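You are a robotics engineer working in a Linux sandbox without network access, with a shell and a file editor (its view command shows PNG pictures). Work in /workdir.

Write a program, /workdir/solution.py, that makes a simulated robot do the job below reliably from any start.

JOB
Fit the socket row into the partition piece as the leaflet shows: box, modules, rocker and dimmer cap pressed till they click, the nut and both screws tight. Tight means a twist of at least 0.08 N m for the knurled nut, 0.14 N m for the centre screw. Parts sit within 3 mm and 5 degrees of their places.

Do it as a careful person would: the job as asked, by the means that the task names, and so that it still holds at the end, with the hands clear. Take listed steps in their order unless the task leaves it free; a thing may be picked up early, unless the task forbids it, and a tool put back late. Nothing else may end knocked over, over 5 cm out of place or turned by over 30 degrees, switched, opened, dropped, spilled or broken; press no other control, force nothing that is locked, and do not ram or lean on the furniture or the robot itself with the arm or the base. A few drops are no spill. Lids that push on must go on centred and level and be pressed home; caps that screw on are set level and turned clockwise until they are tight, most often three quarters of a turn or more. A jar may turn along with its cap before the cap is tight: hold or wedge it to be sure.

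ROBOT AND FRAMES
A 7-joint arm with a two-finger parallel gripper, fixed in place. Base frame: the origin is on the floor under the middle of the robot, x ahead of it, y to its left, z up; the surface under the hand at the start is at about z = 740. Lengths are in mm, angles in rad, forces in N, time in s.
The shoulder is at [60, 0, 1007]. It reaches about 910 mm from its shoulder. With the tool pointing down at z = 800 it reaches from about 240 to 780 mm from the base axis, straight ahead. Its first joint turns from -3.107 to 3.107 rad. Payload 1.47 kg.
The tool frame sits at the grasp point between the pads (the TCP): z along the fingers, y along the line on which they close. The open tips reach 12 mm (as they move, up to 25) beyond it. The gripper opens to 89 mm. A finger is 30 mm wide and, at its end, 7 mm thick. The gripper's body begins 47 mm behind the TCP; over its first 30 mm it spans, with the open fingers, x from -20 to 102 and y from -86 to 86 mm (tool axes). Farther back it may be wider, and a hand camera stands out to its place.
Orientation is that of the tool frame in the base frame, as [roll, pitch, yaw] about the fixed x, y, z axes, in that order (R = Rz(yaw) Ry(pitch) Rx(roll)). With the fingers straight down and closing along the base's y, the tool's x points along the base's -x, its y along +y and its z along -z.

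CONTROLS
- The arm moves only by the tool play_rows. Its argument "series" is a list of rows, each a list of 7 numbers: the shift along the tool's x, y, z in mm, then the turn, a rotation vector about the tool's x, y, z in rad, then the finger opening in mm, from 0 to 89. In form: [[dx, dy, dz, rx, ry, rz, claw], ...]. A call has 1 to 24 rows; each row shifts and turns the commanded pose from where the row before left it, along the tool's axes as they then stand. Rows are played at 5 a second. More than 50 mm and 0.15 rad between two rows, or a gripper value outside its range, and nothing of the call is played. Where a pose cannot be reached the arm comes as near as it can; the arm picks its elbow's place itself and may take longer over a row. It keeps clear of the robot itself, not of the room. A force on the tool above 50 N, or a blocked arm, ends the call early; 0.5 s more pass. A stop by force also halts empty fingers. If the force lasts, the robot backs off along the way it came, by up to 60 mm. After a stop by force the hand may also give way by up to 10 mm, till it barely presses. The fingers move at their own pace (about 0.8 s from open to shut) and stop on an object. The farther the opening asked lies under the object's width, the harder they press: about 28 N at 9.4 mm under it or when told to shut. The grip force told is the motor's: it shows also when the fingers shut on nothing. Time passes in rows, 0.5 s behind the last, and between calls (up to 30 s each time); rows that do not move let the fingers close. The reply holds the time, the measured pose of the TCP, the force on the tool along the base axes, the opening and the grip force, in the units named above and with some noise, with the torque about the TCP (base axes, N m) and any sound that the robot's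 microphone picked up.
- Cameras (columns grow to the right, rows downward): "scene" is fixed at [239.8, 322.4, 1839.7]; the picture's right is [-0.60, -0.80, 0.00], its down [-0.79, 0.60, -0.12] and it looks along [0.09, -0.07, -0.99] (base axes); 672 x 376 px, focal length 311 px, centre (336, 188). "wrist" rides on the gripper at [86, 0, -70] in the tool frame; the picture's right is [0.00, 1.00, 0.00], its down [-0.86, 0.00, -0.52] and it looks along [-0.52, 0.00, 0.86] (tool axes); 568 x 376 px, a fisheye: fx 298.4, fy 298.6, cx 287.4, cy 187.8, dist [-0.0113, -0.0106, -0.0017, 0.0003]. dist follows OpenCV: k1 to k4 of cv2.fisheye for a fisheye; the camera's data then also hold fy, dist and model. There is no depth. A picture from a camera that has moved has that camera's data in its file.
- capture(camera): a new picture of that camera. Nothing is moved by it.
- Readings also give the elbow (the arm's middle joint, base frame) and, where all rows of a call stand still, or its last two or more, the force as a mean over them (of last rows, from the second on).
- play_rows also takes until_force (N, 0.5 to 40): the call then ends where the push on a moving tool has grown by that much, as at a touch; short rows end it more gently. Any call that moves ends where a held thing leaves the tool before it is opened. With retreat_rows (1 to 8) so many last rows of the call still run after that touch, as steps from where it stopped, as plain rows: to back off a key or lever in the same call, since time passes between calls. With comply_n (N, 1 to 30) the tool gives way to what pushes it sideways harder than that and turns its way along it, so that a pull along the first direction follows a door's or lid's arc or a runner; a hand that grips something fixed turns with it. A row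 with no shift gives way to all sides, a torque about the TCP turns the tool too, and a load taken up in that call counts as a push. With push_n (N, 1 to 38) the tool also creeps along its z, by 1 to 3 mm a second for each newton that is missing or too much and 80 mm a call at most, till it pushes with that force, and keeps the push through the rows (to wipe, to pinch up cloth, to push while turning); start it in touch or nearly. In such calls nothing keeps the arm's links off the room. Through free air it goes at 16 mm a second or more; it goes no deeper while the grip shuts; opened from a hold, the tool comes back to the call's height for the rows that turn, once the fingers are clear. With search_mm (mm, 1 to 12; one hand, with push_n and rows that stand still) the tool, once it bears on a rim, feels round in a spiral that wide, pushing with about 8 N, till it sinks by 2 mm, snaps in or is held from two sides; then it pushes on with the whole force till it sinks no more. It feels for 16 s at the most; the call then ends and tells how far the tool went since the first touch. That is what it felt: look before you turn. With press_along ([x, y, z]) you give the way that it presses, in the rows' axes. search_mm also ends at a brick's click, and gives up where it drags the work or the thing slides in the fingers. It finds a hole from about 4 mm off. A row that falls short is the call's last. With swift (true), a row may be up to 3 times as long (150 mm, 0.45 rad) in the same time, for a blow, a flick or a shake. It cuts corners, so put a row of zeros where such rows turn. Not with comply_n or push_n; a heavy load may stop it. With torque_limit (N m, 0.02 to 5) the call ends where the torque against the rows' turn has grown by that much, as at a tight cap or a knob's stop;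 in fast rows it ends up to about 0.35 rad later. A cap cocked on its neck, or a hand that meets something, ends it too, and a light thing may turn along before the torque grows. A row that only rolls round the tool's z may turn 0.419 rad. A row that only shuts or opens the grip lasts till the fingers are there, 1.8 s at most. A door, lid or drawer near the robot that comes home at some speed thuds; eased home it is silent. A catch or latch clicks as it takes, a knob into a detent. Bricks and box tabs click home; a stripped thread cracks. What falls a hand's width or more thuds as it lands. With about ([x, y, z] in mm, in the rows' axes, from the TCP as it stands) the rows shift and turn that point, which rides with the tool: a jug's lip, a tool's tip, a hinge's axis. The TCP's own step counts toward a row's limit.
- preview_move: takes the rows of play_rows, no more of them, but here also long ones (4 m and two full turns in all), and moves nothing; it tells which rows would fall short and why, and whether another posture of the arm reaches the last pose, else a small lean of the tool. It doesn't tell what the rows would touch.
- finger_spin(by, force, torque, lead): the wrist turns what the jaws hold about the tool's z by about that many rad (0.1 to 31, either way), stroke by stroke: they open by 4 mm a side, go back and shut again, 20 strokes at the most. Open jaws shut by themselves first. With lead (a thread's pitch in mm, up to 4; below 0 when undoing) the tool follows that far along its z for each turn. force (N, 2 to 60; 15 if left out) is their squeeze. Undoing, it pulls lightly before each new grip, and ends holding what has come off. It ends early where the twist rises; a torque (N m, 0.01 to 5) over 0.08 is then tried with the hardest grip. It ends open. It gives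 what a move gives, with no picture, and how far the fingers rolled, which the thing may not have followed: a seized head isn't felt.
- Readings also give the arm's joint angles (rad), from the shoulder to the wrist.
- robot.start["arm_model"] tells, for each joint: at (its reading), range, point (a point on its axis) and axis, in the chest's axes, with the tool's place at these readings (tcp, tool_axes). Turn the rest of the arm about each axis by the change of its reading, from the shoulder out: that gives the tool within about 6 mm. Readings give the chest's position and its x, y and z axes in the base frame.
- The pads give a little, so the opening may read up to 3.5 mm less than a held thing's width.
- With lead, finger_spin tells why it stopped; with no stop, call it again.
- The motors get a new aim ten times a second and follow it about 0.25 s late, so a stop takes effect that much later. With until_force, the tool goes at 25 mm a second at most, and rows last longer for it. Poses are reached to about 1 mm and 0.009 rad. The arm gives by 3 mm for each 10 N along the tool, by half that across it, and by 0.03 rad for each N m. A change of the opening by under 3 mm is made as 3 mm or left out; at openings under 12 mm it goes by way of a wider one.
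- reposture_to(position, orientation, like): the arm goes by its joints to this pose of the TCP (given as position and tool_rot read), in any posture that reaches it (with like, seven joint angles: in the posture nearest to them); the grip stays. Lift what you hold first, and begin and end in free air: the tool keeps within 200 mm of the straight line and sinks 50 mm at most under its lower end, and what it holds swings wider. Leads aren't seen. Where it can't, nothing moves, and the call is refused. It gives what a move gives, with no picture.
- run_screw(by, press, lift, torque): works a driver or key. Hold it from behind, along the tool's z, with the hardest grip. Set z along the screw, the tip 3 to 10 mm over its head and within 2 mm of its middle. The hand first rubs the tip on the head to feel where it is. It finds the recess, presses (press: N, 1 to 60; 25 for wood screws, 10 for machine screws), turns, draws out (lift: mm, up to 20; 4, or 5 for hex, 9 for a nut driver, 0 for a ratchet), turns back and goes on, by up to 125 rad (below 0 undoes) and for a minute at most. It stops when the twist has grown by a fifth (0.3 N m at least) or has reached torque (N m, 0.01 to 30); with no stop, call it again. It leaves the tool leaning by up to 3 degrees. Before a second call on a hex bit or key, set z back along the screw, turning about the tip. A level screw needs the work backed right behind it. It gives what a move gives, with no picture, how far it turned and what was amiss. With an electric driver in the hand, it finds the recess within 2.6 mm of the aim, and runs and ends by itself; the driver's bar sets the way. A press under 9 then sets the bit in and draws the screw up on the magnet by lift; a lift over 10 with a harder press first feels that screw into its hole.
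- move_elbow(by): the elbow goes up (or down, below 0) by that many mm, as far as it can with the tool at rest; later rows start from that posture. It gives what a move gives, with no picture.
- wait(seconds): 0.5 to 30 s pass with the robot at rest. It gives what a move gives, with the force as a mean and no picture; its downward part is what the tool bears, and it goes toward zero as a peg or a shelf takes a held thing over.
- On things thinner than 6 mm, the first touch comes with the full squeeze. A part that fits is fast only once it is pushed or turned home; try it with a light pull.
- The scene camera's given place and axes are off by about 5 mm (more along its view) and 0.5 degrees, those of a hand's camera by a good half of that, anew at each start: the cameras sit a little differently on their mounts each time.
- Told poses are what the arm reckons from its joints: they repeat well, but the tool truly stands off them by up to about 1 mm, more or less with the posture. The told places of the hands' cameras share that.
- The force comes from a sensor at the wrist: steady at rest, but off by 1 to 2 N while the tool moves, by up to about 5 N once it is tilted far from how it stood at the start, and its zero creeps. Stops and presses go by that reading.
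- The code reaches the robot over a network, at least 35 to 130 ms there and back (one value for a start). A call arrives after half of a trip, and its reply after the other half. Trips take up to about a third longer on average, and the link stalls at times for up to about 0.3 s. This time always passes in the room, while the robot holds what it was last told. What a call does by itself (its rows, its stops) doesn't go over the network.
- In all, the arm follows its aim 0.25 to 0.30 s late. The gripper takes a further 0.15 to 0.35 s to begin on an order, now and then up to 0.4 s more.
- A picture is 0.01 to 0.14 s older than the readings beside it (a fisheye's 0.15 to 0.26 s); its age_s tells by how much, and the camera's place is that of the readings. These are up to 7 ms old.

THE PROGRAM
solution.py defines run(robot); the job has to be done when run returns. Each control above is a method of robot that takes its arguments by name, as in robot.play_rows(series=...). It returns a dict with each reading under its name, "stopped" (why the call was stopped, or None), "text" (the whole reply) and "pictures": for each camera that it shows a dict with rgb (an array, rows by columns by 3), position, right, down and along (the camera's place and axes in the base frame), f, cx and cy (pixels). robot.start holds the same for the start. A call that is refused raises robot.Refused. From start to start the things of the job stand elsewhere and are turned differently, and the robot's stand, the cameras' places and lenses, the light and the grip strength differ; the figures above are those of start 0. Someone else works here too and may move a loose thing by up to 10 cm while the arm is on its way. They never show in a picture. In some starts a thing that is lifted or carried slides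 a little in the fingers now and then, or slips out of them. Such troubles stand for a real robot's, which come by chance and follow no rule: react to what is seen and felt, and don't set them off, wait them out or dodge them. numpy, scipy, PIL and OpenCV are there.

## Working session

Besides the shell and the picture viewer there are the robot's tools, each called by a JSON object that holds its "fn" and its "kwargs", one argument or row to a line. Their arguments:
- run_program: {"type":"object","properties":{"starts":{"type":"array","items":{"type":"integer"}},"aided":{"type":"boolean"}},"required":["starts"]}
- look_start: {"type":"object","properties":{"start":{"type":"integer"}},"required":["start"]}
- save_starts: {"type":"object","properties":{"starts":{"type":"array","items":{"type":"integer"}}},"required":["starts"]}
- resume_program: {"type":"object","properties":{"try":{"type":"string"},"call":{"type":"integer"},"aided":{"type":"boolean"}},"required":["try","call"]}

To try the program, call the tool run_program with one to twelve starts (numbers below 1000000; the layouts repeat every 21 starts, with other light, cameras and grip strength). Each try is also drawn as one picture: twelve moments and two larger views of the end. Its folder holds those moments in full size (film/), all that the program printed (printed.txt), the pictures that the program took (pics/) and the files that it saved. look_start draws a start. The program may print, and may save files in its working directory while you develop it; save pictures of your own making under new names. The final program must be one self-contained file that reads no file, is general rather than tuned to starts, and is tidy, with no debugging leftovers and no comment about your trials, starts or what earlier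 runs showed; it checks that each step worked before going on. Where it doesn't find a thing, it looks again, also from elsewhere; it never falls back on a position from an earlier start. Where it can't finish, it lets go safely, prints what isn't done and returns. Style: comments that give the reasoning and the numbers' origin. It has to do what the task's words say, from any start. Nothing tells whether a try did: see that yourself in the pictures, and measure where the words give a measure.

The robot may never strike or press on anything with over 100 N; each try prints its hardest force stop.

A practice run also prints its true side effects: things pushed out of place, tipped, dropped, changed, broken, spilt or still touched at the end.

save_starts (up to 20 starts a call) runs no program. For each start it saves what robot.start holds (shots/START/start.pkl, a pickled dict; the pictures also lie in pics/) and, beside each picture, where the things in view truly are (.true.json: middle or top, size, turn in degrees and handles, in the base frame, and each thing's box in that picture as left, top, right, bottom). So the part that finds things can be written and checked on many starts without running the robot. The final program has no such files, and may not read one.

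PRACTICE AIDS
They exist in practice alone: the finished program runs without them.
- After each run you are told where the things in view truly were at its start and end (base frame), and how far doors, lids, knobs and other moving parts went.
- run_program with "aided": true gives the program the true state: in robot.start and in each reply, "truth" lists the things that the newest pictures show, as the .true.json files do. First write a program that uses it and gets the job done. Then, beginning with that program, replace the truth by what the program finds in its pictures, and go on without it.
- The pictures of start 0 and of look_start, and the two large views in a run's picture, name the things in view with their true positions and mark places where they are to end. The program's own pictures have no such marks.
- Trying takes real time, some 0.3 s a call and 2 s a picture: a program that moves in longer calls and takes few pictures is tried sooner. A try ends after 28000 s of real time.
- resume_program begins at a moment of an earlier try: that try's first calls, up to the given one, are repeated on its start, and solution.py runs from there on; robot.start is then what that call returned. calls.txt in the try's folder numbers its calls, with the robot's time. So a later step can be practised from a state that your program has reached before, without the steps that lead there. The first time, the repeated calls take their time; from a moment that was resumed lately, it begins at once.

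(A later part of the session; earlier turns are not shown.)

```bash
cd /workdir && cat src/d_screw.py src/d_survey.py src/e_bench.py
```

```text
def brassness(rgb):
    """Brass gives back far less blue than the wood does, in light and shade alike."""
    return np.log((rgb[..., 0] + rgb[..., 1] + 12) / (2 * rgb[..., 2] + 12))


class ScrewFit:
    """A screw is too small and shiny for edges, so its outline is laid over its colour."""

    PARTS = [apply(SCREW_TIP, np.vstack([circle(width, z)[:, :3] for width, z in rings]))
             for rings in (((3.2, 0), (4.5, 0.8), (4.5, SHANK)), ((HEAD, SHANK), (HEAD, 14), (6.3, SCREW)))]

    def __init__(self, guess, view):
        self.view, self.pose, self.share = view, guess, 0.
        middle = apply(guess, (-4, 0, 3))
        if not view.sees(middle[None])[0]:
            return
        self.scale = view.data["f"] / norm(middle - view.eye)
        self.half = int(14 * self.scale) + 3
        self.centre = np.round(view.project(middle))
        window = brassness(cv2.getRectSubPix(view.rgb, (2 * self.half + 1,) * 2, tuple(self.centre)))
        window = np.maximum(window - np.median(window), 0)
        self.contrast = np.sort(window.ravel())[-int(35 * self.scale ** 2):].mean()
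        self.seen = np.clip(window / (0.6 * self.contrast + 1e-3), 0, 1)
        # The search starts on the colour's centre of mass, in every heading.
        weight = self.seen ** 3 + 1e-9
        pixel = np.array([(weight * index).sum() for index in np.indices(weight.shape)[::-1]]) / weight.sum()
        middle = view.ground(self.centre + pixel - self.half, middle[2])

        def place(x):
            return flat(middle[0] + x[0], middle[1] + x[1], guess[2, 3], x[2] / 8) @ pose((3, 0, 0))

        def mismatch(x):
            return -self.overlap(place(x))

        starts = [np.array([0, 0, 8 * yaw * DEG]) for yaw in range(0, 360, 15)]
        start = min(starts, key=mismatch)
        found = [minimize(mismatch, x, method="Nelder-Mead",
                          options=dict(initial_simplex=np.vstack([x, x + np.eye(3)]), xatol=0.03, fatol=1e-3))
                 for x in (start, start + (0, 0, 8 * np.pi))]
        best = min(found, key=lambda result: result.fun)
        self.pose, self.share = place(best.x), -best.fun
        say('   screw fit', self.pose[:3, 3], yaw_of(self.pose) / DEG, [round(-r.fun, 3) for r in found], self.contrast)

    def overlap(self, T):
        size = 2 * self.half + 1
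        canvas = np.zeros((4 * size, 4 * size), np.uint8)
        for part in self.PARTS:
            corners = (self.view.project(apply(T, part)) - self.centre + self.half + 0.375) * 64
            cv2.fillConvexPoly(canvas, cv2.convexHull(corners.astype(np.int32)), 255, shift=4)
        drawn = cv2.GaussianBlur(cv2.resize(canvas, (size, size), interpolation=cv2.INTER_AREA) / 255, (0, 0), 0.8)
        return 2 * (drawn * self.seen).sum() / ((drawn ** 2).sum() + (self.seen ** 2).sum() + 1e-6)

    def good(self):
        return self.share > 0.75 and self.contrast > 0.2


# ---------------------------------------------------------------- finding things

def tone(rgb, wood):
    """A colour against the bench's: log of red / green, of blue / green, and of green. That
    takes out the camera's colour cast and exposure."""
    red, green, blue = np.moveaxis(np.log((rgb + 10) / (wood + 10)), -1, 0)
    return np.stack([red - green, blue - green, green], -1)


class Survey:
    """Pictures from above, laid over each other on a grid round a level pose. An edge falls on
    the same cell in all of them only when the grid is set at its height."""

    def __init__(self, views, frame, half, cell=1.5):
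        self.views, self.frame, self.cell = views, frame, cell
        x, y = (np.arange(-size, size, cell) for size in half)
        self.corner, self.grid = np.array([x[0], y[0]]), np.stack([*np.meshgrid(x, y), np.zeros((len(y), len(x)))], -1)
        self.cover(())

    def cover(self, solids):
        """Leave out of the pictures what is known already."""
        self.clear, self.spectra = [view.clear(solids) for view in self.views], {}

    def place(self, row, column, yaw=0.):
        return self.frame @ flat(*(self.corner + self.cell * np.array([column, row])), 0, yaw)

    def layers(self, height):
        """Each picture on the grid, with a weight that falls off with distance and slant."""
        points = apply(self.frame, self.grid + height * UP)
        for view, clear in zip(self.views, self.clear):
            pixels = view.project(points)
            steep = (view.eye[2] - points[..., 2]) / np.linalg.norm(points - view.eye, axis=-1)
            yield view, view.sample(pixels), (view.sample(pixels, clear) > 0.9) * np.maximum(steep - 0.5, 0) ** 2

    def spectrum(self, height):
        """Edges as complex numbers with twice their angle, so that dark-light and light-dark
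        count alike. They saturate from a step of 5 grey levels a cell, above the wood's grain."""
        if height not in self.spectra:
            total, weights = 0, 0.01
            for _, image, weight in self.layers(height):
                slope = cv2.Sobel(image, -1, 1, 0, scale=1 / 8) + 1j * cv2.Sobel(image, -1, 0, 1, scale=1 / 8)
                edge = (slope ** 2).mean(2)
                total, weights = total + weight * edge / (np.abs(edge) + 25), weights + weight
            self.spectra[height] = fft2((total / weights).astype(np.complex64))
        return self.spectra[height]

    def matches(self, shape, rest=np.eye(4), count=8):
        """The poses where the most of a shape's edges are met, as it rests so on the grid."""
        edges = apply_edges(rest, shape.edges)
        edges = edges[~hidden(np.array([0, 0, 5e3]), edges[:, :3], rest @ shape.solids, -0.4)]
        # Each height costs a layer, so a slanting shape is sampled at its six fullest ones.
        heights = np.round(edges[:, 2] / 3) * 3
        levels, counts = np.unique(heights, return_counts=True)
        taken = np.isin(heights, levels[np.argsort(-counts, kind="stable")[:6]])
        edges, heights = edges[taken], heights[taken]
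        radius = np.linalg.norm(edges[:, :2], axis=1).max()
        size = self.grid.shape[:2]
        best, best_yaw = np.full(size, -1.), np.zeros(size)
        for yaw in np.arange(shape.turn[0] * DEG, shape.turn[1] * DEG + 1e-3, 2 * self.cell / radius):
            turned = apply_edges(flat(0, 0, 0, yaw), edges)
            columns, rows = np.round(turned[:, :2] / self.cell).astype(int).T
            across = -np.exp(2j * np.arctan2(turned[:, 4], turned[:, 3])) / len(edges)
            met = 0
            for height in np.unique(heights):
                pattern, here = np.zeros(size, np.complex64), heights == height
                np.add.at(pattern, (rows[here] % size[0], columns[here] % size[1]), across[here])
                met = met + self.spectrum(height) * fft2(pattern).conj()
            score = ifft2(met).real
            best, best_yaw = np.maximum(best, score), np.where(score > best, yaw, best_yaw)
        for _ in range(count):
            row, column = np.unravel_index(best.argmax(), size)
            yield best[row, column], self.place(row, column, best_yaw[row, column]) @ rest
            cv2.circle(best, (int(column), int(row)), int(12 / self.cell), -1, -1)

    def tone_at(self, points):
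        """The colour at some points; the median over the pictures sets glare aside."""
        tones = []
        for view, clear in zip(self.views, self.clear):
            pixels = view.project(points)[None]
            shown = view.sample(pixels, clear)[0] > 0.9
            if shown.mean() > 0.6 and norm((points.mean(0) - view.eye)[:2]) < 1.1 * (view.eye[2] - points[0, 2]):
                tones.append(np.median(tone(view.sample(pixels)[0, shown], view.wood), 0))
        return np.median(tones, 0) if tones else np.full(3, 9.)

    def find(self, name, blockers=(), least=0.1):
        """Where a thing lies, or None. Edges propose places and the colour picks among them;
        glare and shade change the brightness most, and strong colours more than pale ones."""
        shape, found = SHAPES[name], []
        for score, T in self.matches(shape):
            off = norm((self.tone_at(apply(T, shape.face)) - shape.tone) * (1, 1, 0.25)) / (0.3 + norm(shape.tone[:2]))
            found.append((score - off, score, off, T))
        merit, score, off, T = max(found, key=lambda candidate: candidate[0])
        near = sorted(self.views, key=lambda view: norm((view.eye - T[:3, 3]) * (1, 1, 0.5)))[:4]
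        fit = Fit(shape, T, near, LYING, 4 * shape.slack + 1, blockers)
        say('find', name, 'merit %.2f score %.2f off %.2f' % (merit, score, off), 'share %.2f' % fit.share, fit.count, 'next %.2f' % sorted(c[0] for c in found)[-2], self.tone_at(apply(T, shape.face)))
        return squared(shape, fit.pose, near, blockers) if merit > least and fit.good(0.45) else None

    def brass_spots(self, height=3):
        """Places of brassy spots as small as a screw, the plainest first."""
        total, weights = 0, 1e-4
        for view, image, weight in self.layers(height):
            total, weights = total + weight * (brassness(image) - brassness(view.wood)), weights + weight
        spot = cv2.GaussianBlur((total / weights).astype(np.float32), (0, 0), 2 / self.cell)
        spot -= cv2.morphologyEx(spot, cv2.MORPH_OPEN, np.ones((int(16 / self.cell),) * 2))
        while spot.max() > 0.15:
            row, column = np.unravel_index(spot.argmax(), spot.shape)
            say('brass spot', spot.max(), self.corner + self.cell * np.array([column, row]))
            yield self.place(row, column)
            cv2.circle(spot, (int(column), int(row)), int(12 / self.cell), 0, -1)


def squared(shape, T, views, blockers):
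    """Of a pose and the same turned by a quarter, the one with the darker marks."""
    if shape.marks is None:
        return T
    poses, darker = (T, T @ flat(0, 0, 0, np.pi / 2)), 0
    for view in views:
        points = [apply(P, shape.marks) for P in poses]
        shown = [view.sees(p, blockers) & ~hidden(view.eye, p, T @ shape.solids, -0.4) for p in points]
        if min(s.mean() for s in shown) > 0.4:
            a, b = (np.log(view.sample(view.project(p[s])[None])[0].mean(1) + 10) for p, s in zip(points, shown))
            # A thin line is met by only a few of the points.
            darker += (np.percentile(b, 12) - np.percentile(a, 12)) / norm(view.eye - T[:3, 3]) ** 2
    say('   squared', darker * 1e5)
    return poses[int(darker < 0)]


# ---------------------------------------------------------------- the bench

SCREWS = ("first screw", "second screw")
PARTS = ("box", "frame", "dimmer module", "data module", "power module", "switch module",
         "socket cover", "data cover", "dimmer cover", "rocker", "cap", "nut")
# A camera that looks straight down, the top of its picture toward a level pose's +x.
LOOKING_DOWN = flat(0, 0, 0, -np.pi / 2) @ DOWN


def kind_of(name):
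    return "screw" if name in SCREWS else name


def shape_of(name):
    return SHAPES[kind_of(name)]


class Bench:
    """Knows where the things are, and moves and looks without hitting them."""

    def __init__(self, robot):
        self.robot, self.arm = robot, Arm(robot)
        self.chain = self.arm.chain
        self.mount = np.eye(4)
        self.camera = inv(self.arm.pose) @ View(robot.start["pictures"]["wrist"]).told
        self.level = 740.                    # the task's figure, until the partition is touched
        self.at = {}                         # name: pose, of all that is known and not in the hand
        self.last = {}                       # where things were last that have to be looked for
        self.fitted = set()
        self.held, self.in_hand = None, None

    def solids(self, *but):
        found = [T @ shape_of(name).solids for name, T in self.at.items() if name not in but]
        return np.concatenate(found) if found else np.zeros((0, 4, 4))

    def carried(self, T):
        return T @ self.in_hand @ shape_of(self.held).solids if self.held else np.zeros((0, 4, 4))

    def links(self, q):
        """The forearm and the wrist, which are about 100 mm thick."""
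        _, points, _ = self.chain.forward(q)
        return np.array([beam(points[3], points[4], 50), beam(points[4], points[6], 45)])

    def room(self, q, solids):
        """How far the arm, the hand and its load are from everything at these joints."""
        T = self.chain.forward(q)[0]
        moving = np.concatenate([T @ hand(self.arm.width), self.carried(T), self.links(q)])
        return min(clearance(moving, solids), lowest(moving) - self.level)

    def aloft(self, q):
        """Joints for the tool pulled in and up, over everything, with the same bearing and roll."""
        bearing = self.chain.polar(self.chain.forward(q)[0])[1]
        x, y = self.chain.shoulder[:2] + 400 * np.array([np.cos(bearing), np.sin(bearing)])
        high = self.chain.solve(flat(x, y, self.level + 380 + 130 * (self.held == "driver"), bearing) @ DOWN)
        return np.r_[high[:6], q[6]]

    def ways(self, goal):
        """The ways by the joints that leave room enough: the direct one, then by higher poses."""
        start, solids = self.arm.joints, self.solids()
        wanted = min(25, 0.8 * self.room(start, solids), 0.8 * self.room(goal, solids))
        for way in ([start, goal], [start, self.aloft(goal), goal], [start, self.aloft(start), goal]):
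            if all(self.room(a + (b - a) * share, solids) >= wanted for a, b in zip(way, way[1:])
                   for share in np.linspace(0, 1, 3 + int(np.abs(b - a).max() / 0.1))):
                yield way[1:-1]

    def travel(self, T):
        """Go to a pose in free air."""
        arm, goal = self.arm, self.chain.solve(T)
        if goal is None:
            raise Trouble("a pose is out of reach")
        for skip in (0, 0, 1, 3):
            with suppress(Refusal):
                for q in next(islice(self.ways(goal), skip, None), [self.aloft(arm.joints), self.aloft(goal)]):
                    arm.swing(self.chain.forward(q)[0], q)
                return arm.swing(T, goal)
            # From an odd posture the joints may find no way; rows bring the tool upright first.
            arm.lift(40)
            arm.line(self.chain.forward(self.aloft(arm.joints))[0], step=25)
        raise Trouble("the arm finds no way")

    def snap(self):
        """A wrist picture. It may be 0.26 s old and the arm 0.3 s late, so stand first. The
        camera is placed from the tool, against which its own told place wanders by a mm."""
        self.arm.play([], still=1)
        reply = self.robot.capture(camera="wrist")
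        view = View(reply["pictures"]["wrist"], self.arm.pose, self.arm.width, self.camera).mounted(self.mount)
        keep(view, self.held, reply.get("truth"))
        return view

    def look(self, point, height, heading=0.):
        """A picture of a point from that far above, or None. Where the arm cannot bring the
        camera straight over it, the camera leans."""
        frame, solids = flat(*point[:2], self.level, self.chain.polar(pose(point))[1] + heading), self.solids()
        for lean in np.array([0, 10, -10, 20, -20, 30, -30, 40, -40]) * DEG:
            T = frame @ pose((-height * np.tan(lean), 0, height), (0, -lean, 0)) @ LOOKING_DOWN @ inv(self.camera)
            q = self.chain.solve(T)
            if q is not None and self.room(q, solids) > 20:
                with suppress(Trouble):
                    self.travel(T)
                    view = self.snap()
                    return view.meter(self.at["partition"]) if "partition" in self.at else view
        return None

    def look_over(self, frame, xs, ys, height):
        """Pictures of a grid of points, taken to and fro."""
        points = [(x, y, 0) for row, y in enumerate(ys) for x in xs[::(-1) ** row]]
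        views = [self.look(point, height) for point in apply(frame, points)]
        return [view for view in views if view]

    def blockers(self, view, *but):
        return np.concatenate([self.solids(*but), self.carried(view.tool)])

    def shows(self, view, name):
        """Whether enough of a thing is in sight to measure it; a screw has to show whole."""
        points = np.vstack(ScrewFit.PARTS) if name in SCREWS else shape_of(name).edges[:, :3]
        return view.sees(apply(self.at[name], points), self.solids(name)).mean() > (0.95 if name in SCREWS else 0.4)

    def refit(self, name, view, spread=LYING, reach=8.):
        """Correct a thing's place from a picture. False if it is not where it was."""
        shape, blockers = shape_of(name), self.blockers(view, name)
        fit = ScrewFit(self.at[name], view) if name in SCREWS else Fit(shape, self.at[name], [view], spread, reach, blockers)
        if fit.good():
            self.at[name] = squared(shape, fit.pose, [view], blockers)
        return fit.good()

    def calibrate(self):
        """The told camera pose is off by some mm. Pictures of the partition from four rolls of
        the wrist show by how much, but for the height, which a light touch gives."""
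        arm, views, centre = self.arm, [], self.at["partition"]
        bearing = self.chain.polar(centre)[1]
        for roll in (-130, -45, 45, 130):
            self.travel(flat(*centre[:2, 3], self.level + 195, bearing + roll * DEG) @ DOWN)
            views.append(self.snap().meter(centre))
        spread = np.array([15, 15, 5, 0.003, 0.003, 0.1])
        fit = Fit(SHAPES["partition"], centre, views, spread, 14., mount=(np.eye(4), MOUNT))
        over = flat(*fit.pose[:2, 3], self.level + BOARD + tip(20), yaw_of(fit.pose)) @ flat(0, -55, 0, np.pi / 2) @ DOWN
        self.travel(raised(over, 60))
        arm.grip(20)
        arm.line(raised(over, 12), until_force=3)
        if not arm.line(raised(over, -12), step=1.5, until_force=3):
            raise Trouble("the partition was not felt where it was seen")
        self.level = arm.pose[2, 3] - tip(20) - BOARD
        arm.lift(60)
        arm.grip(89)
        spread[2] = 0.05
        fit = Fit(SHAPES["partition"], flat(*fit.pose[:2, 3], self.level, yaw_of(fit.pose)), views, spread, 6.,
                  mount=(fit.mount, MOUNT))
        if not fit.good(0.7):
            raise Trouble("the partition does not fit its pictures")
        self.mount, self.at["partition"] = fit.mount, flat(*fit.pose[:2, 3], self.level, yaw_of(fit.pose))
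        say("mount", self.mount[:3, 3], turn_of(self.mount) / DEG, self.level, fit.share, turn_of(fit.pose) / DEG)
        return views

    def find_partition(self):
        """From 560 mm up the fisheye takes in all that the arm can reach in one direction."""
        self.arm.lift(max(0, self.level + 380 - self.arm.pose[2, 3]))
        for bearing in np.array([0, 40, -40, 80, -80]) * DEG:
            frame = flat(*self.chain.shoulder[:2], self.level, bearing) @ pose((480, 0, 0))
            view = self.look(frame[:3, 3], 560)
            if view:
                survey = Survey([view], frame, (400, 620), 3.)
                view.meter(next(survey.matches(SHAPES["partition"]))[1])
                T = survey.find("partition", least=0.4)
                if T is not None:
                    # Its x runs to the right as the leaflet is read, from the robot's side.
                    away = (T[:3, 3] - self.chain.shoulder) @ T[:3, 1] > 0
                    self.at["partition"] = flat(*T[:2, 3], self.level, yaw_of(T) + np.pi * (not away))
                    return
        raise Trouble("the partition is not found")

    def spot(self, name, survey, least=0.1):
        """Search a survey for a thing, with all that is known left out of it. Gives whether it is there."""
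        self.at.pop(name, None)
        survey.cover(self.solids())
        if name not in SCREWS:
            T = survey.find(name, self.solids(), least)
            if T is not None:
                self.at[name] = T
            return T is not None
        # From afar a screw is a speck. A close look shows whether it is one, and how it lies.
        near = (T for T in survey.brass_spots() if self.chain.polar(T)[0] < 860)
        for T, _ in zip(near, range(4)):
            for heading in (0, 50 * DEG, -50 * DEG):
                view = self.look(T[:3, 3], 215, heading)
                if view and view.sees(raised(T, 3)[None, :3, 3], self.solids())[0]:
                    fit = ScrewFit(T, view)
                    if fit.good():
                        self.at[name] = fit.pose
                        return True
                    break
        return False

    def survey_bench(self, shift=0., height=400.):
        """Twelve pictures cover the bench as far as the arm reaches; from 400 mm up the fingers
        stay over the leaflet and the driver."""
        return self.look_over(self.at["partition"] @ pose((shift, shift, 0)), (-380, -140, 100, 320), (-150, 20, 190), height)

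    def whole(self, views):
        return Survey(views, self.at["partition"] @ pose((-20, 50, 0)), (500, 330))

    def explore(self):
        """Find the tall things first, so that the camera can then be calibrated lower down."""
        self.find_partition()
        views = []
        for shift, height in ((0, 400), (-50, 440), (50, 440)):
            views += self.survey_bench(shift, height)
            behind = Survey(views, self.at["partition"] @ pose((0, 230, 0)), (450, 150))
            if self.spot("leaflet", behind) and self.spot("tool block", self.whole(views)):
                break
        else:
            raise Trouble("the leaflet or the driver is not found")
        self.at["driver"] = self.at["tool block"]
        views += self.calibrate()
        survey = self.whole([view.mounted(self.mount) for view in views])
        rough = self.at.pop("driver")
        self.spot("tool block", survey)
        self.at["driver"] = self.at.setdefault("tool block", rough)
        for name in PARTS:
            self.spot(name, survey)
        for name in ("hand driver", "strip"):
            self.spot(name, survey, 0.3)
        for name in SCREWS:
            self.spot(name, survey)
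        for name in (*PARTS, *SCREWS):
            if name not in self.at:
                # It may be hidden by another part, and is looked for again when its turn comes.
                with suppress(Trouble):
                    self.find_again(name)
        for name, T in self.at.items(): R = inv(self.at['partition']) @ T; say('at', name, R[:3, 3], round(yaw_of(R) / DEG))

    def lose(self, name):
        self.last[name] = self.at.pop(name)

    def account_for(self, name):
        """Find what has been lost sight of, so that nothing unknown lies in the way."""
        for other in set(self.last) - {name}:
            with suppress(Trouble):
                self.find_again(other)
        if name not in self.at:
            self.find_again(name)

    def check_round(self, name, view):
        """Correct a thing's place from a picture, and see whether the parts round it still lie
        as they did; someone may have moved one. Gives whether all is as known."""
        for other in set(PARTS) & set(self.at) - self.fitted - {name}:
            T, shape = self.at[other], shape_of(other)
            blockers = self.solids(other)
            if norm((T - self.at[name])[:2, 3]) < 200 and view.sees(apply(T, shape.edges[:, :3]), blockers).mean() > 0.8:
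                fit = Fit(shape, T, [view], LYING, 4., blockers)
                if fit.count >= 20 and not fit.good(0.3):
                    say('moved?', other, fit.share)
                    self.lose(other)
        if not self.refit(name, view):
            self.lose(name)
        return not self.last

    def find_again(self, name):
        """Look round where a thing was last, then over the whole bench, from new places each time."""
        self.arm.grip(89)
        if name in self.last:
            frame = flat(*self.last.pop(name)[:2, 3], self.level, yaw_of(self.at["partition"]))
            if self.spot(name, Survey(self.look_over(frame, (-70, 70), (-70, 70), 330), frame, (220, 220)), 0.2):
                return
        for shift, height in ((30, 400), (-40, 330)):
            if self.spot(name, self.whole(self.survey_bench(shift, height))):
                return
        raise Trouble(f"the {name} is not found")
```

```bash
cd /workdir && cat src/f_hand.py src/g_take.py
```

```text
# ---------------------------------------------------------------- planning grips

class Grip:
    """A way to hold a part: the camera's heading in the part's frame, the width between the
    pads, and how high over the part's foot the fingertips end. fits: it can be fitted so.
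    Pads that come with a skew need more room, span, until they have turned the part square.
    cost is counted against a grip that holds less well than another."""

    def __init__(self, heading, width, low, fits=True, x=0., tilt=0., skew=0., span=None, cost=0.):
        self.heading, self.tilt, self.skew = (heading + skew) * DEG, tilt * DEG, skew * DEG
        self.width, self.low, self.fits, self.x, self.cost = width, low, fits and not skew, x, cost
        self.span = span or width / np.cos(self.skew) + 30 * np.tan(abs(self.skew))

    def tool(self, tilt=0., slide=0.):
        """The tool in the part's frame. A tilt about the closing line keeps the pads flat on
        the part and brings the wrist nearer; then the pads' low corner is set on the middle."""
        tilt += self.tilt
        ends = pose((slide + 22 * np.sin(tilt), 0, self.low + 15 * abs(np.sin(tilt))), (0, -tilt, 0))
        return flat(self.x, 0, 0, self.heading) @ ends @ DOWN @ pose((0, 0, -tip(self.width)))


def square(width, low, across_fits=True, cost=0.):
    return [Grip(heading, width, low, heading % 180 == 90 or across_fits, skew=skew, cost=cost)
            for heading in (0, 90, 180, 270) for skew in (0, -15, 15, -30, 30)]


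def round_about(width, low):
    return [Grip(heading, width, low) for heading in range(0, 360, 15)]


# The more of a part is between the pads the better it holds, so flat parts are gripped down
# to the bench. A cover that lies on the frame leaves room only for a higher grip.
DEEP = 0.4
HIGH_GRIP = {"socket cover": 7, "data cover": 7, "rocker": 7, "dimmer cover": 5.5}
GRIPS = {
    # The box hangs level from its middle divider; outside it the fingers would meet the board.
    "box": [Grip(heading, 2, 20) for heading in (90, 270)],
    # A module's block offers the pads only 5 mm, so it is rather carried by its plate. Across
    # the row the fingers would land on the box's pins when they hold the block.
    **{name: [Grip(heading, 70, 13) for heading in (0, 180)] + square(BLOCK, PLATE + 1.5, False, 12)
       for name in SHAPES if "module" in name},
    "frame": [Grip(heading, 81, 0.8) for heading in (0, 180)] + [Grip(heading, 24, DEEP, False) for heading in (90, 270)],
    **{name: square(COVER, DEEP) + square(COVER, low, cost=12) for name, low in HIGH_GRIP.items()},
    "nut": round_about(21, DEEP), "cap": round_about(36, 4),
    # The head goes in the pads' corner, so that the shank stands clear of the fingers' side.
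    # The tilt keeps the box on the hand's back off the frame when the screw is stood up.
    "screw": [Grip(0, HEAD, 0, x=13.5, tilt=-5)]
    + [Grip(heading, HEAD, 1, False, -3, span=HEAD + 8 * abs(np.sin(heading * DEG))) for heading in range(0, 360, 15)],
    # The driver often stands too far out for an upright hand. From the side the camera also sees its pad.
    "driver": [Grip(heading, 42, 172, tilt=tilt) for heading in (90, 270) for tilt in (-30, -35, -40)]}
GRIPS["dimmer module"] += [Grip(heading, BUSH, BLOCK_TOP + 1.5, False, cost=5) for heading in (0, 90, 180, 270)]

HOVER = 90.       # the tool looks from this far over a grip; the fingertips then clear the partition


class Planner(Bench):
    """Finds ways to get at a part. It moves nothing."""

    def reachable(self, T, *rises):
        q = self.chain.solve(T)
        return q is not None and all(self.chain.solve(raised(T, rise), q) is not None for rise in rises)

    def play_left(self, T, opening, width, solids):
        """The least gap round the hand while it comes down on a grip and shuts."""
        moving = np.concatenate([T @ pose((0, 0, tip(width) - tip(opening))) @ fingers(opening), T @ hand_body(opening)])
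        return clearance(np.concatenate([raised(moving, rise) for rise in (0, 8, 20, 40, 65)]), solids, 6.)

    def on_bench(self, T):
        """What lies between things that stand on the bench is bench."""
        hull = cv2.convexHull(np.float32([P[:2, 3] for P in self.at.values()]))
        return cv2.pointPolygonTest(hull, tuple(T[:2, 3]), True) > -10

    def in_opening(self, name):
        shaft = self.at["partition"] @ block(SLOT[0], SLOT[1], 0, BOARD)[None]
        return clearance(self.at[name] @ shape_of(name).solids, shaft) < 0

    def grips(self, name, at):
        """The grips with room for the hand on a part that lies so, the cheapest first: grip,
        tool in the part's frame, opening, and whether the part can be fitted from it."""
        solids, options = self.solids(name), []
        for grip, tilt, slide in product(GRIPS[kind_of(name)], np.array([0, 12, 24, 36, 48, -12, -24]) * DEG, (0, 8, -8)):
            fits = grip.fits and tilt == 0 and slide == 0
            cost = 10 * (not fits) + 10 * abs(tilt) + abs(slide) / 4 + 20 * (grip.span / grip.width - 1) + grip.cost
            options.append((cost, len(options), grip, grip.tool(tilt, slide), fits, None))
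        heapq.heapify(options)
        while options:
            cost, order, grip, tool, fits, opening = heapq.heappop(options)
            if opening:
                yield grip, tool, opening, fits
                continue
            # The play is shared between the part's side of the fingers and the other.
            T, openings = at @ tool, [min(89, grip.span + 2 * margin) for margin in (8, 5, 3)]
            gap, opening = max((min(self.play_left(T, opening, grip.width, solids), (opening - grip.span) / 2 - 1.5), opening)
                               for opening in openings)
            if gap > 0.5 and self.reachable(T, HOVER):
                heapq.heappush(options, (cost + 4 / gap + 0.1 * abs(self.chain.solve(T)[6]), order, grip, tool, fits, opening))

    def way_out(self, name, grip, tool):
        """The tool's poses that take a part up to over the board, or None. A part that reaches
        under the board is first slid clear; one in the opening is turned square to it."""
        W, T, solids = self.at["partition"], raised(self.at[name], 2), self.solids(name)
        moving = np.concatenate([shape_of(name).solids, tool @ hand(grip.width)])
        board, (x, y) = W @ SHAPES["partition"].solids, (inv(W) @ T)[:2, 3]
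        turn = wrap(yaw_of(inv(W) @ T), np.pi / 2) * (shape_of(name).turn != (0, 0) and name not in SCREWS)
        centred = [W @ flat(to, 0, 0, -turn) @ pose((-x, -y, 0)) @ inv(W) @ T
                   for to in (np.clip(x, -80, 80), x) if self.in_opening(name)]
        aside = [W @ pose((far * np.cos(a), far * np.sin(a), 0)) @ inv(W) @ T
                 for far in (4, 8, 14, 22, 35, 50, 70) for a in np.arange(8) * np.pi / 4]
        least = min(1, clearance(T @ moving, solids)) - 0.1

        def slides(ends):
            for end in ends:
                way = [between(T, end, share) for share in np.linspace(0, 1, 2 + int(norm((end - T)[:3, 3]) / 4))]
                if clearance(np.concatenate([P @ moving for P in way]), solids) > least and self.reachable(end @ tool, HOVER):
                    yield way

        for wanted in (2.5, 0.3):
            for way in slides([T, *centred, *aside]):
                if clearance(np.concatenate([raised(way[-1], rise) @ moving for rise in range(0, 64, 8)]), board) > wanted:
                    return [P @ tool for P in way]
        for way in slides(centred):
            way += self.thread(way[-1], moving, solids)
            if way[-1][2, 3] > self.level + BOARD and self.reachable(way[-1] @ tool, 20):
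                return [P @ tool for P in way]
        return None

    def thread(self, T, moving, solids):
        """A module's plate is wider than the opening, so it has to come out tipped about the
        row. Of the ways over a lattice of rise, side step and tip, the widest is taken."""
        axis = self.at["partition"] @ pose((0, 0, PLATE))
        queue, seen = [(-2., 0, 0, (0, 0, 0), [])], {(0, 0, 0)}
        while queue:
            tightness, _, _, here, way = heapq.heappop(queue)
            if here[0] * 3 > BOARD + 25:
                return way
            for step in ((1, 0, 0), (0, 1, 0), (0, -1, 0), (0, 0, 1), (0, 0, -1)):
                rise, side, tipped = there = tuple(np.add(here, step))
                if there not in seen and abs(side) <= 6 and abs(tipped) <= 10:
                    seen.add(there)
                    P = axis @ pose((0, 1.5 * side, 3 * rise), (5 * tipped * DEG, 0, 0)) @ inv(axis) @ T
                    gap = min(clearance(P @ moving, solids, 2.), lowest(P @ moving) - self.level + 1)
                    if gap > 0.3:
                        heapq.heappush(queue, (max(tightness, -gap), -rise, len(way), there, way + [P]))
        return []

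    def plan_grip(self, name):
        """The cheapest grip from which the part can be taken out, or None."""
        for (grip, tool, opening, fits), _ in zip(self.grips(name, self.at[name]), range(12)):
            if self.way_out(name, grip, tool):
                return grip, tool, opening, fits
        return None

    def plan_rake(self, name):
        """Where shut fingers come down behind a part that has no room round it, and by what
        they push it to where it has. They lean over the part so as to reach under the board;
        where even so they cannot get behind it, they come down on top and drag it."""
        T, solids, shut = self.at[name], self.solids(name), hand(0)
        own = T @ shape_of(name).solids
        least = min(1, clearance(own, solids)) - 0.1
        for short, length, heading in product((0, 4, 8, 12, 16), (45, 70, 100), range(0, 360, 30)):
            ahead = flat(*T[:2, 3], self.level, yaw_of(self.at["partition"]) + heading * DEG)
            push = length * ahead[:3, 0]
            if clearance(np.concatenate([pose(push * share) @ own for share in np.linspace(0, 1, 6)]), solids) < least \
                    or not self.on_bench(pose(push) @ T):
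                continue
            best, widest = None, 1.
            for lean, side in product((0, 12, 24, 30, 35, 40), (90, -90)):
                tool = ahead @ pose(turn=(0, lean * DEG, 0)) @ flat(0, 0, 0, side * DEG) @ DOWN @ pose((0, 0, -tip(0)))
                tool = raised(tool, self.level + 1.5 - lowest(tool @ shut))
                while clearance(tool @ shut, own, 3.) < 2:
                    tool = pose(-ahead[:3, 0]) @ tool
                tool = pose(short * ahead[:3, 0]) @ tool
                stroke = [tool @ pose((0, 0, -back)) for back in range(0, 120, 10)] + [pose(push * share) @ tool for share in (0.5, 1)]
                gap = clearance(np.concatenate([P @ shut for P in stroke]), solids, 4.)
                if gap > widest and all(self.reachable(P) for P in (tool, *stroke[-3:])):
                    best, widest = tool, gap
            if best is not None and next(self.grips(name, pose(0.8 * push) @ T), None):
                return best, push
        raise Trouble(f"there is no room to grip the {name}")

    def free_spot(self, taken=()):
        """A pose for the held part where it is easy to grip again, away from the spots taken."""
        name, solids, shape = self.held, self.solids(), shape_of(self.held)
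        places = [self.at["partition"] @ pose((x, y, 0)) for x in range(-360, 361, 20) for y in range(-170, 171, 20)
                  if abs(x) > 170 or abs(y) > 75]
        places = [place for place in places if all(norm((place - other)[:2, 3]) > 70 for other in taken)]
        places = sorted(filter(self.on_bench, places), key=lambda place: abs(self.chain.polar(place)[0] - 420))
        for wanted, place, yaw in product((25, 14, 6), places, range(0, 360, 45)):
            spot = place @ flat(0, 0, 0, yaw * DEG)
            T = spot @ inv(self.in_hand)
            if clearance(spot @ shape.solids, solids) < wanted or not self.reachable(T, HOVER):
                continue
            after = [(spot @ grip.tool(), grip.width) for grip in GRIPS[kind_of(name)] if grip.fits]
            if abs(self.chain.solve(T)[6]) < 2 and self.play_left(T, self.arm.width + 16, self.arm.width, solids) > 5 \
                    and any(self.reachable(G, HOVER) and self.play_left(G, min(89, width + 16), width, solids) > 5
                            for G, width in after):
                return spot
        raise Trouble(f"there is no free place for the {name}")


# ---------------------------------------------------------------- taking and putting

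class Hand(Planner):

    def __init__(self, robot):
        super().__init__(robot)
        self.gripped = 0.                    # the opening when the held part was taken

    def take(self, name):
        """Pick a part up. Gives whether it can be fitted from this grip."""
        arm = self.arm
        if self.held:
            self.set_down()
        for _ in range(12):
            self.account_for(name)
            plan = self.plan_grip(name)
            if plan is None:
                self.rake(name)
                continue
            grip, tool, opening, fits = plan
            say('grip', name, 'heading', grip.heading / DEG, 'lean', lean_of(tool) / DEG, 'opening', opening, 'low', grip.low, fits)
            hover = raised(self.at[name] @ tool, HOVER)
            arm.grip(89)
            self.travel(hover)
            view = self.snap()
            if not self.shows(view, name):
                view = self.look(self.at[name][:3, 3], 215) or view
                self.travel(hover)
            if not self.check_round(name, view):
                continue
            T, way = self.at[name] @ tool, self.way_out(name, grip, tool)
            if not way or norm(T[:2, 3] - hover[:2, 3]) > 4 or norm(turn_of(inv(T) @ hover)) > 0.06 + 0.1 * (name in SCREWS):
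                continue
            if not self.grasp(name, grip, tool, opening):
                arm.line(hover)
                continue
            if len(way) > 2 and arm.play(way, until_force=12):
                raise Trouble(f"the {name} is caught")
            arm.lift(max(35, hover[2, 3] - arm.aim[2, 3]), step=25)
            if norm(turn_of(inv(arm.aim) @ T)) > 0.2:
                arm.line(pose(arm.aim[:3, 3], turn_of(T)))
            return self.still_held(self.snap()) and fits
        raise Trouble(f"the {name} could not be picked up")

    def grasp(self, name, grip, tool, opening):
        """Come down on a part and shut the fingers. Gives whether they hold it."""
        arm, T = self.arm, self.at[name] @ tool
        arm.grip(opening)
        arm.line(raised(T, HOVER - 15))
        # Fingers that are to end on the bench feel for it, which also tells the part's height.
        feel = grip.low == 0
        arm.line(raised(T, 4 * feel), step=6, until_force=6)
        if feel and arm.pose[2, 3] < T[2, 3] + 5.5:
            arm.line(raised(T, -1.8), step=2, still=1)
            T = raised(T, np.clip(arm.pose[2, 3] - T[2, 3], -2, 2))
        if arm.pose[2, 3] > T[2, 3] + 1.5:
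            return False
        arm.grip(0)
        # The pads give, so the opening reads up to 3.5 mm less than the width.
        if not max(0.5, grip.width - 4.5) < arm.width < grip.span + 2.5:
            say('bad width', arm.width)
            arm.grip(opening)
            return False
        # The pads centre and square the part; along them it stays as it lay.
        off = inv(arm.pose) @ T
        self.in_hand = pose(off[:3, 3] * (1, 0, 1), turn_of(off) * (0, 1, 0)) @ inv(tool) @ flat(0, 0, 0, grip.skew)
        self.held, self.gripped = name, arm.width
        del self.at[name]
        return True

    def rake(self, name):
        arm, (T, push) = self.arm, self.plan_rake(name)
        say('rake', name, push, lean_of(T) / DEG)
        back = pose((0, 0, -110))
        self.travel(T @ back)
        arm.grip(0)
        landed = arm.line(T @ pose((0, 0, -20)), step=5, until_force=4) or arm.line(T, step=2, until_force=3)
        if arm.aim[2, 3] - T[2, 3] < shape_of(name).height + 2:
            arm.lift(-2 * bool(landed))
            arm.shift(push, step=3, until_force=10)
            self.at[name] = pose((arm.aim - T)[:3, 3] * (1, 1, 0)) @ self.at[name]
        arm.line(arm.aim @ back, step=15)
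        self.lose(name)

    def still_held(self, view):
        """Measure how the part sits in the fingers."""
        if self.empty():
            raise Trouble(f"the {self.held} slipped out of the fingers")
        if self.held in SCREWS:
            return True
        shape, guess, pads = shape_of(self.held), view.tool @ self.in_hand, view.tool @ pose((0, 0, 18))
        fit = Fit(shape, guess, [view], GRIPPED, 4., about=pads)
        # It may have slid down, and box and frame may have been caught by their next crosspiece.
        shifts = [(0, 0, -slid) for slid in (2, 6, 10, 14)] + [(-PITCH, 0, 0), (PITCH, 0, 0)] * (self.held in ("box", "frame"))
        for shift in shifts:
            if not fit.good(0.85):
                other = Fit(shape, guess @ pose(shift), [view], SLID, 6., about=pads)
                fit = other if other.share > fit.share + 0.08 else fit
        if fit.good(0.5):
            self.in_hand = inv(view.tool) @ fit.pose
            say('in hand', self.in_hand[:3, 3], turn_of(self.in_hand @ DOWN) / DEG)
        return fit.good(0.5)

    def empty(self):
        """A screw that was gripped askew may turn in the fingers and get thinner."""
        return self.arm.slipped or self.arm.width < (3 if self.held in SCREWS else max(0.5, self.gripped - 12))

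    def recover(self):
        """After a trouble: get clear, and get the hand free without dropping anything."""
        arm = self.arm
        arm.resync()
        if self.held and self.empty():
            arm.grip(0)
            if arm.width > 1:
                # The part still hangs by some narrower bit of it, so it is lowered till it rests.
                arm.lift(self.level + tip(0) - arm.pose[2, 3], step=5, until_force=3)
            name = self.held
            self.let_go()
            self.lose(name)
        arm.slipped = False
        arm.lift(np.clip(self.level + 200 - arm.pose[2, 3], 0, 80), step=15)
        if self.held == "driver":
            self.put_driver_back()
        elif self.held:
            self.set_down()

    def let_go(self, margin=5.):
        self.at[self.held], self.held = self.arm.pose @ self.in_hand, None
        self.arm.grip(max(self.arm.width + 3 + 2 * margin, 16))

    def set_down(self):
        """Put the held part on a free spot. One where it lands too high is not free after all."""
        name, arm, taken = self.held, self.arm, []
        while True:
            spot = self.free_spot(taken)
            self.travel(raised(spot @ inv(self.in_hand), HOVER))
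            self.still_held(self.snap())
            T = spot @ inv(self.in_hand)
            if not arm.line(raised(T, 12), step=5, until_force=4):
                arm.line(raised(T, -4), step=2, until_force=3)
            taken.append(spot)
            say('set down', arm.pose[2, 3] - T[2, 3])
            if arm.pose[2, 3] < T[2, 3] + 6 or len(taken) == 3:
                break
            arm.line(raised(T, HOVER))
        self.let_go()
        self.at[name] = flat(*self.at[name][:2, 3], self.level, yaw_of(self.at[name]))
        arm.lift(HOVER)

    def put_driver_back(self):
        arm, home = self.arm, self.at["tool block"]
        self.travel(raised(home @ inv(self.in_hand), HOVER))
        self.still_held(self.snap())
        T = home @ inv(self.in_hand)
        for aside in [(0, 0)] + [(3 * np.cos(a), 3 * np.sin(a)) for a in np.arange(6) * np.pi / 3]:
            aim = pose((*aside, 0)) @ T
            arm.line(raised(aim, 72), until_force=4)
            arm.line(raised(aim, -3), step=4, until_force=4)
            say('driver down', arm.pose[2, 3] - T[2, 3])
            if arm.pose[2, 3] - T[2, 3] < 6:
                self.let_go(8)
                self.at["driver"] = home
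                arm.lift(HOVER)
                return
        raise Trouble("the driver does not go into its block")

    def fetch(self, name):
        """Get a part into the hand the way it is fitted, by way of a free spot if need be."""
        for _ in range(3):
            if self.take(name):
                return
            self.set_down()
        raise Trouble(f"the {name} cannot be gripped the way it is fitted")
```

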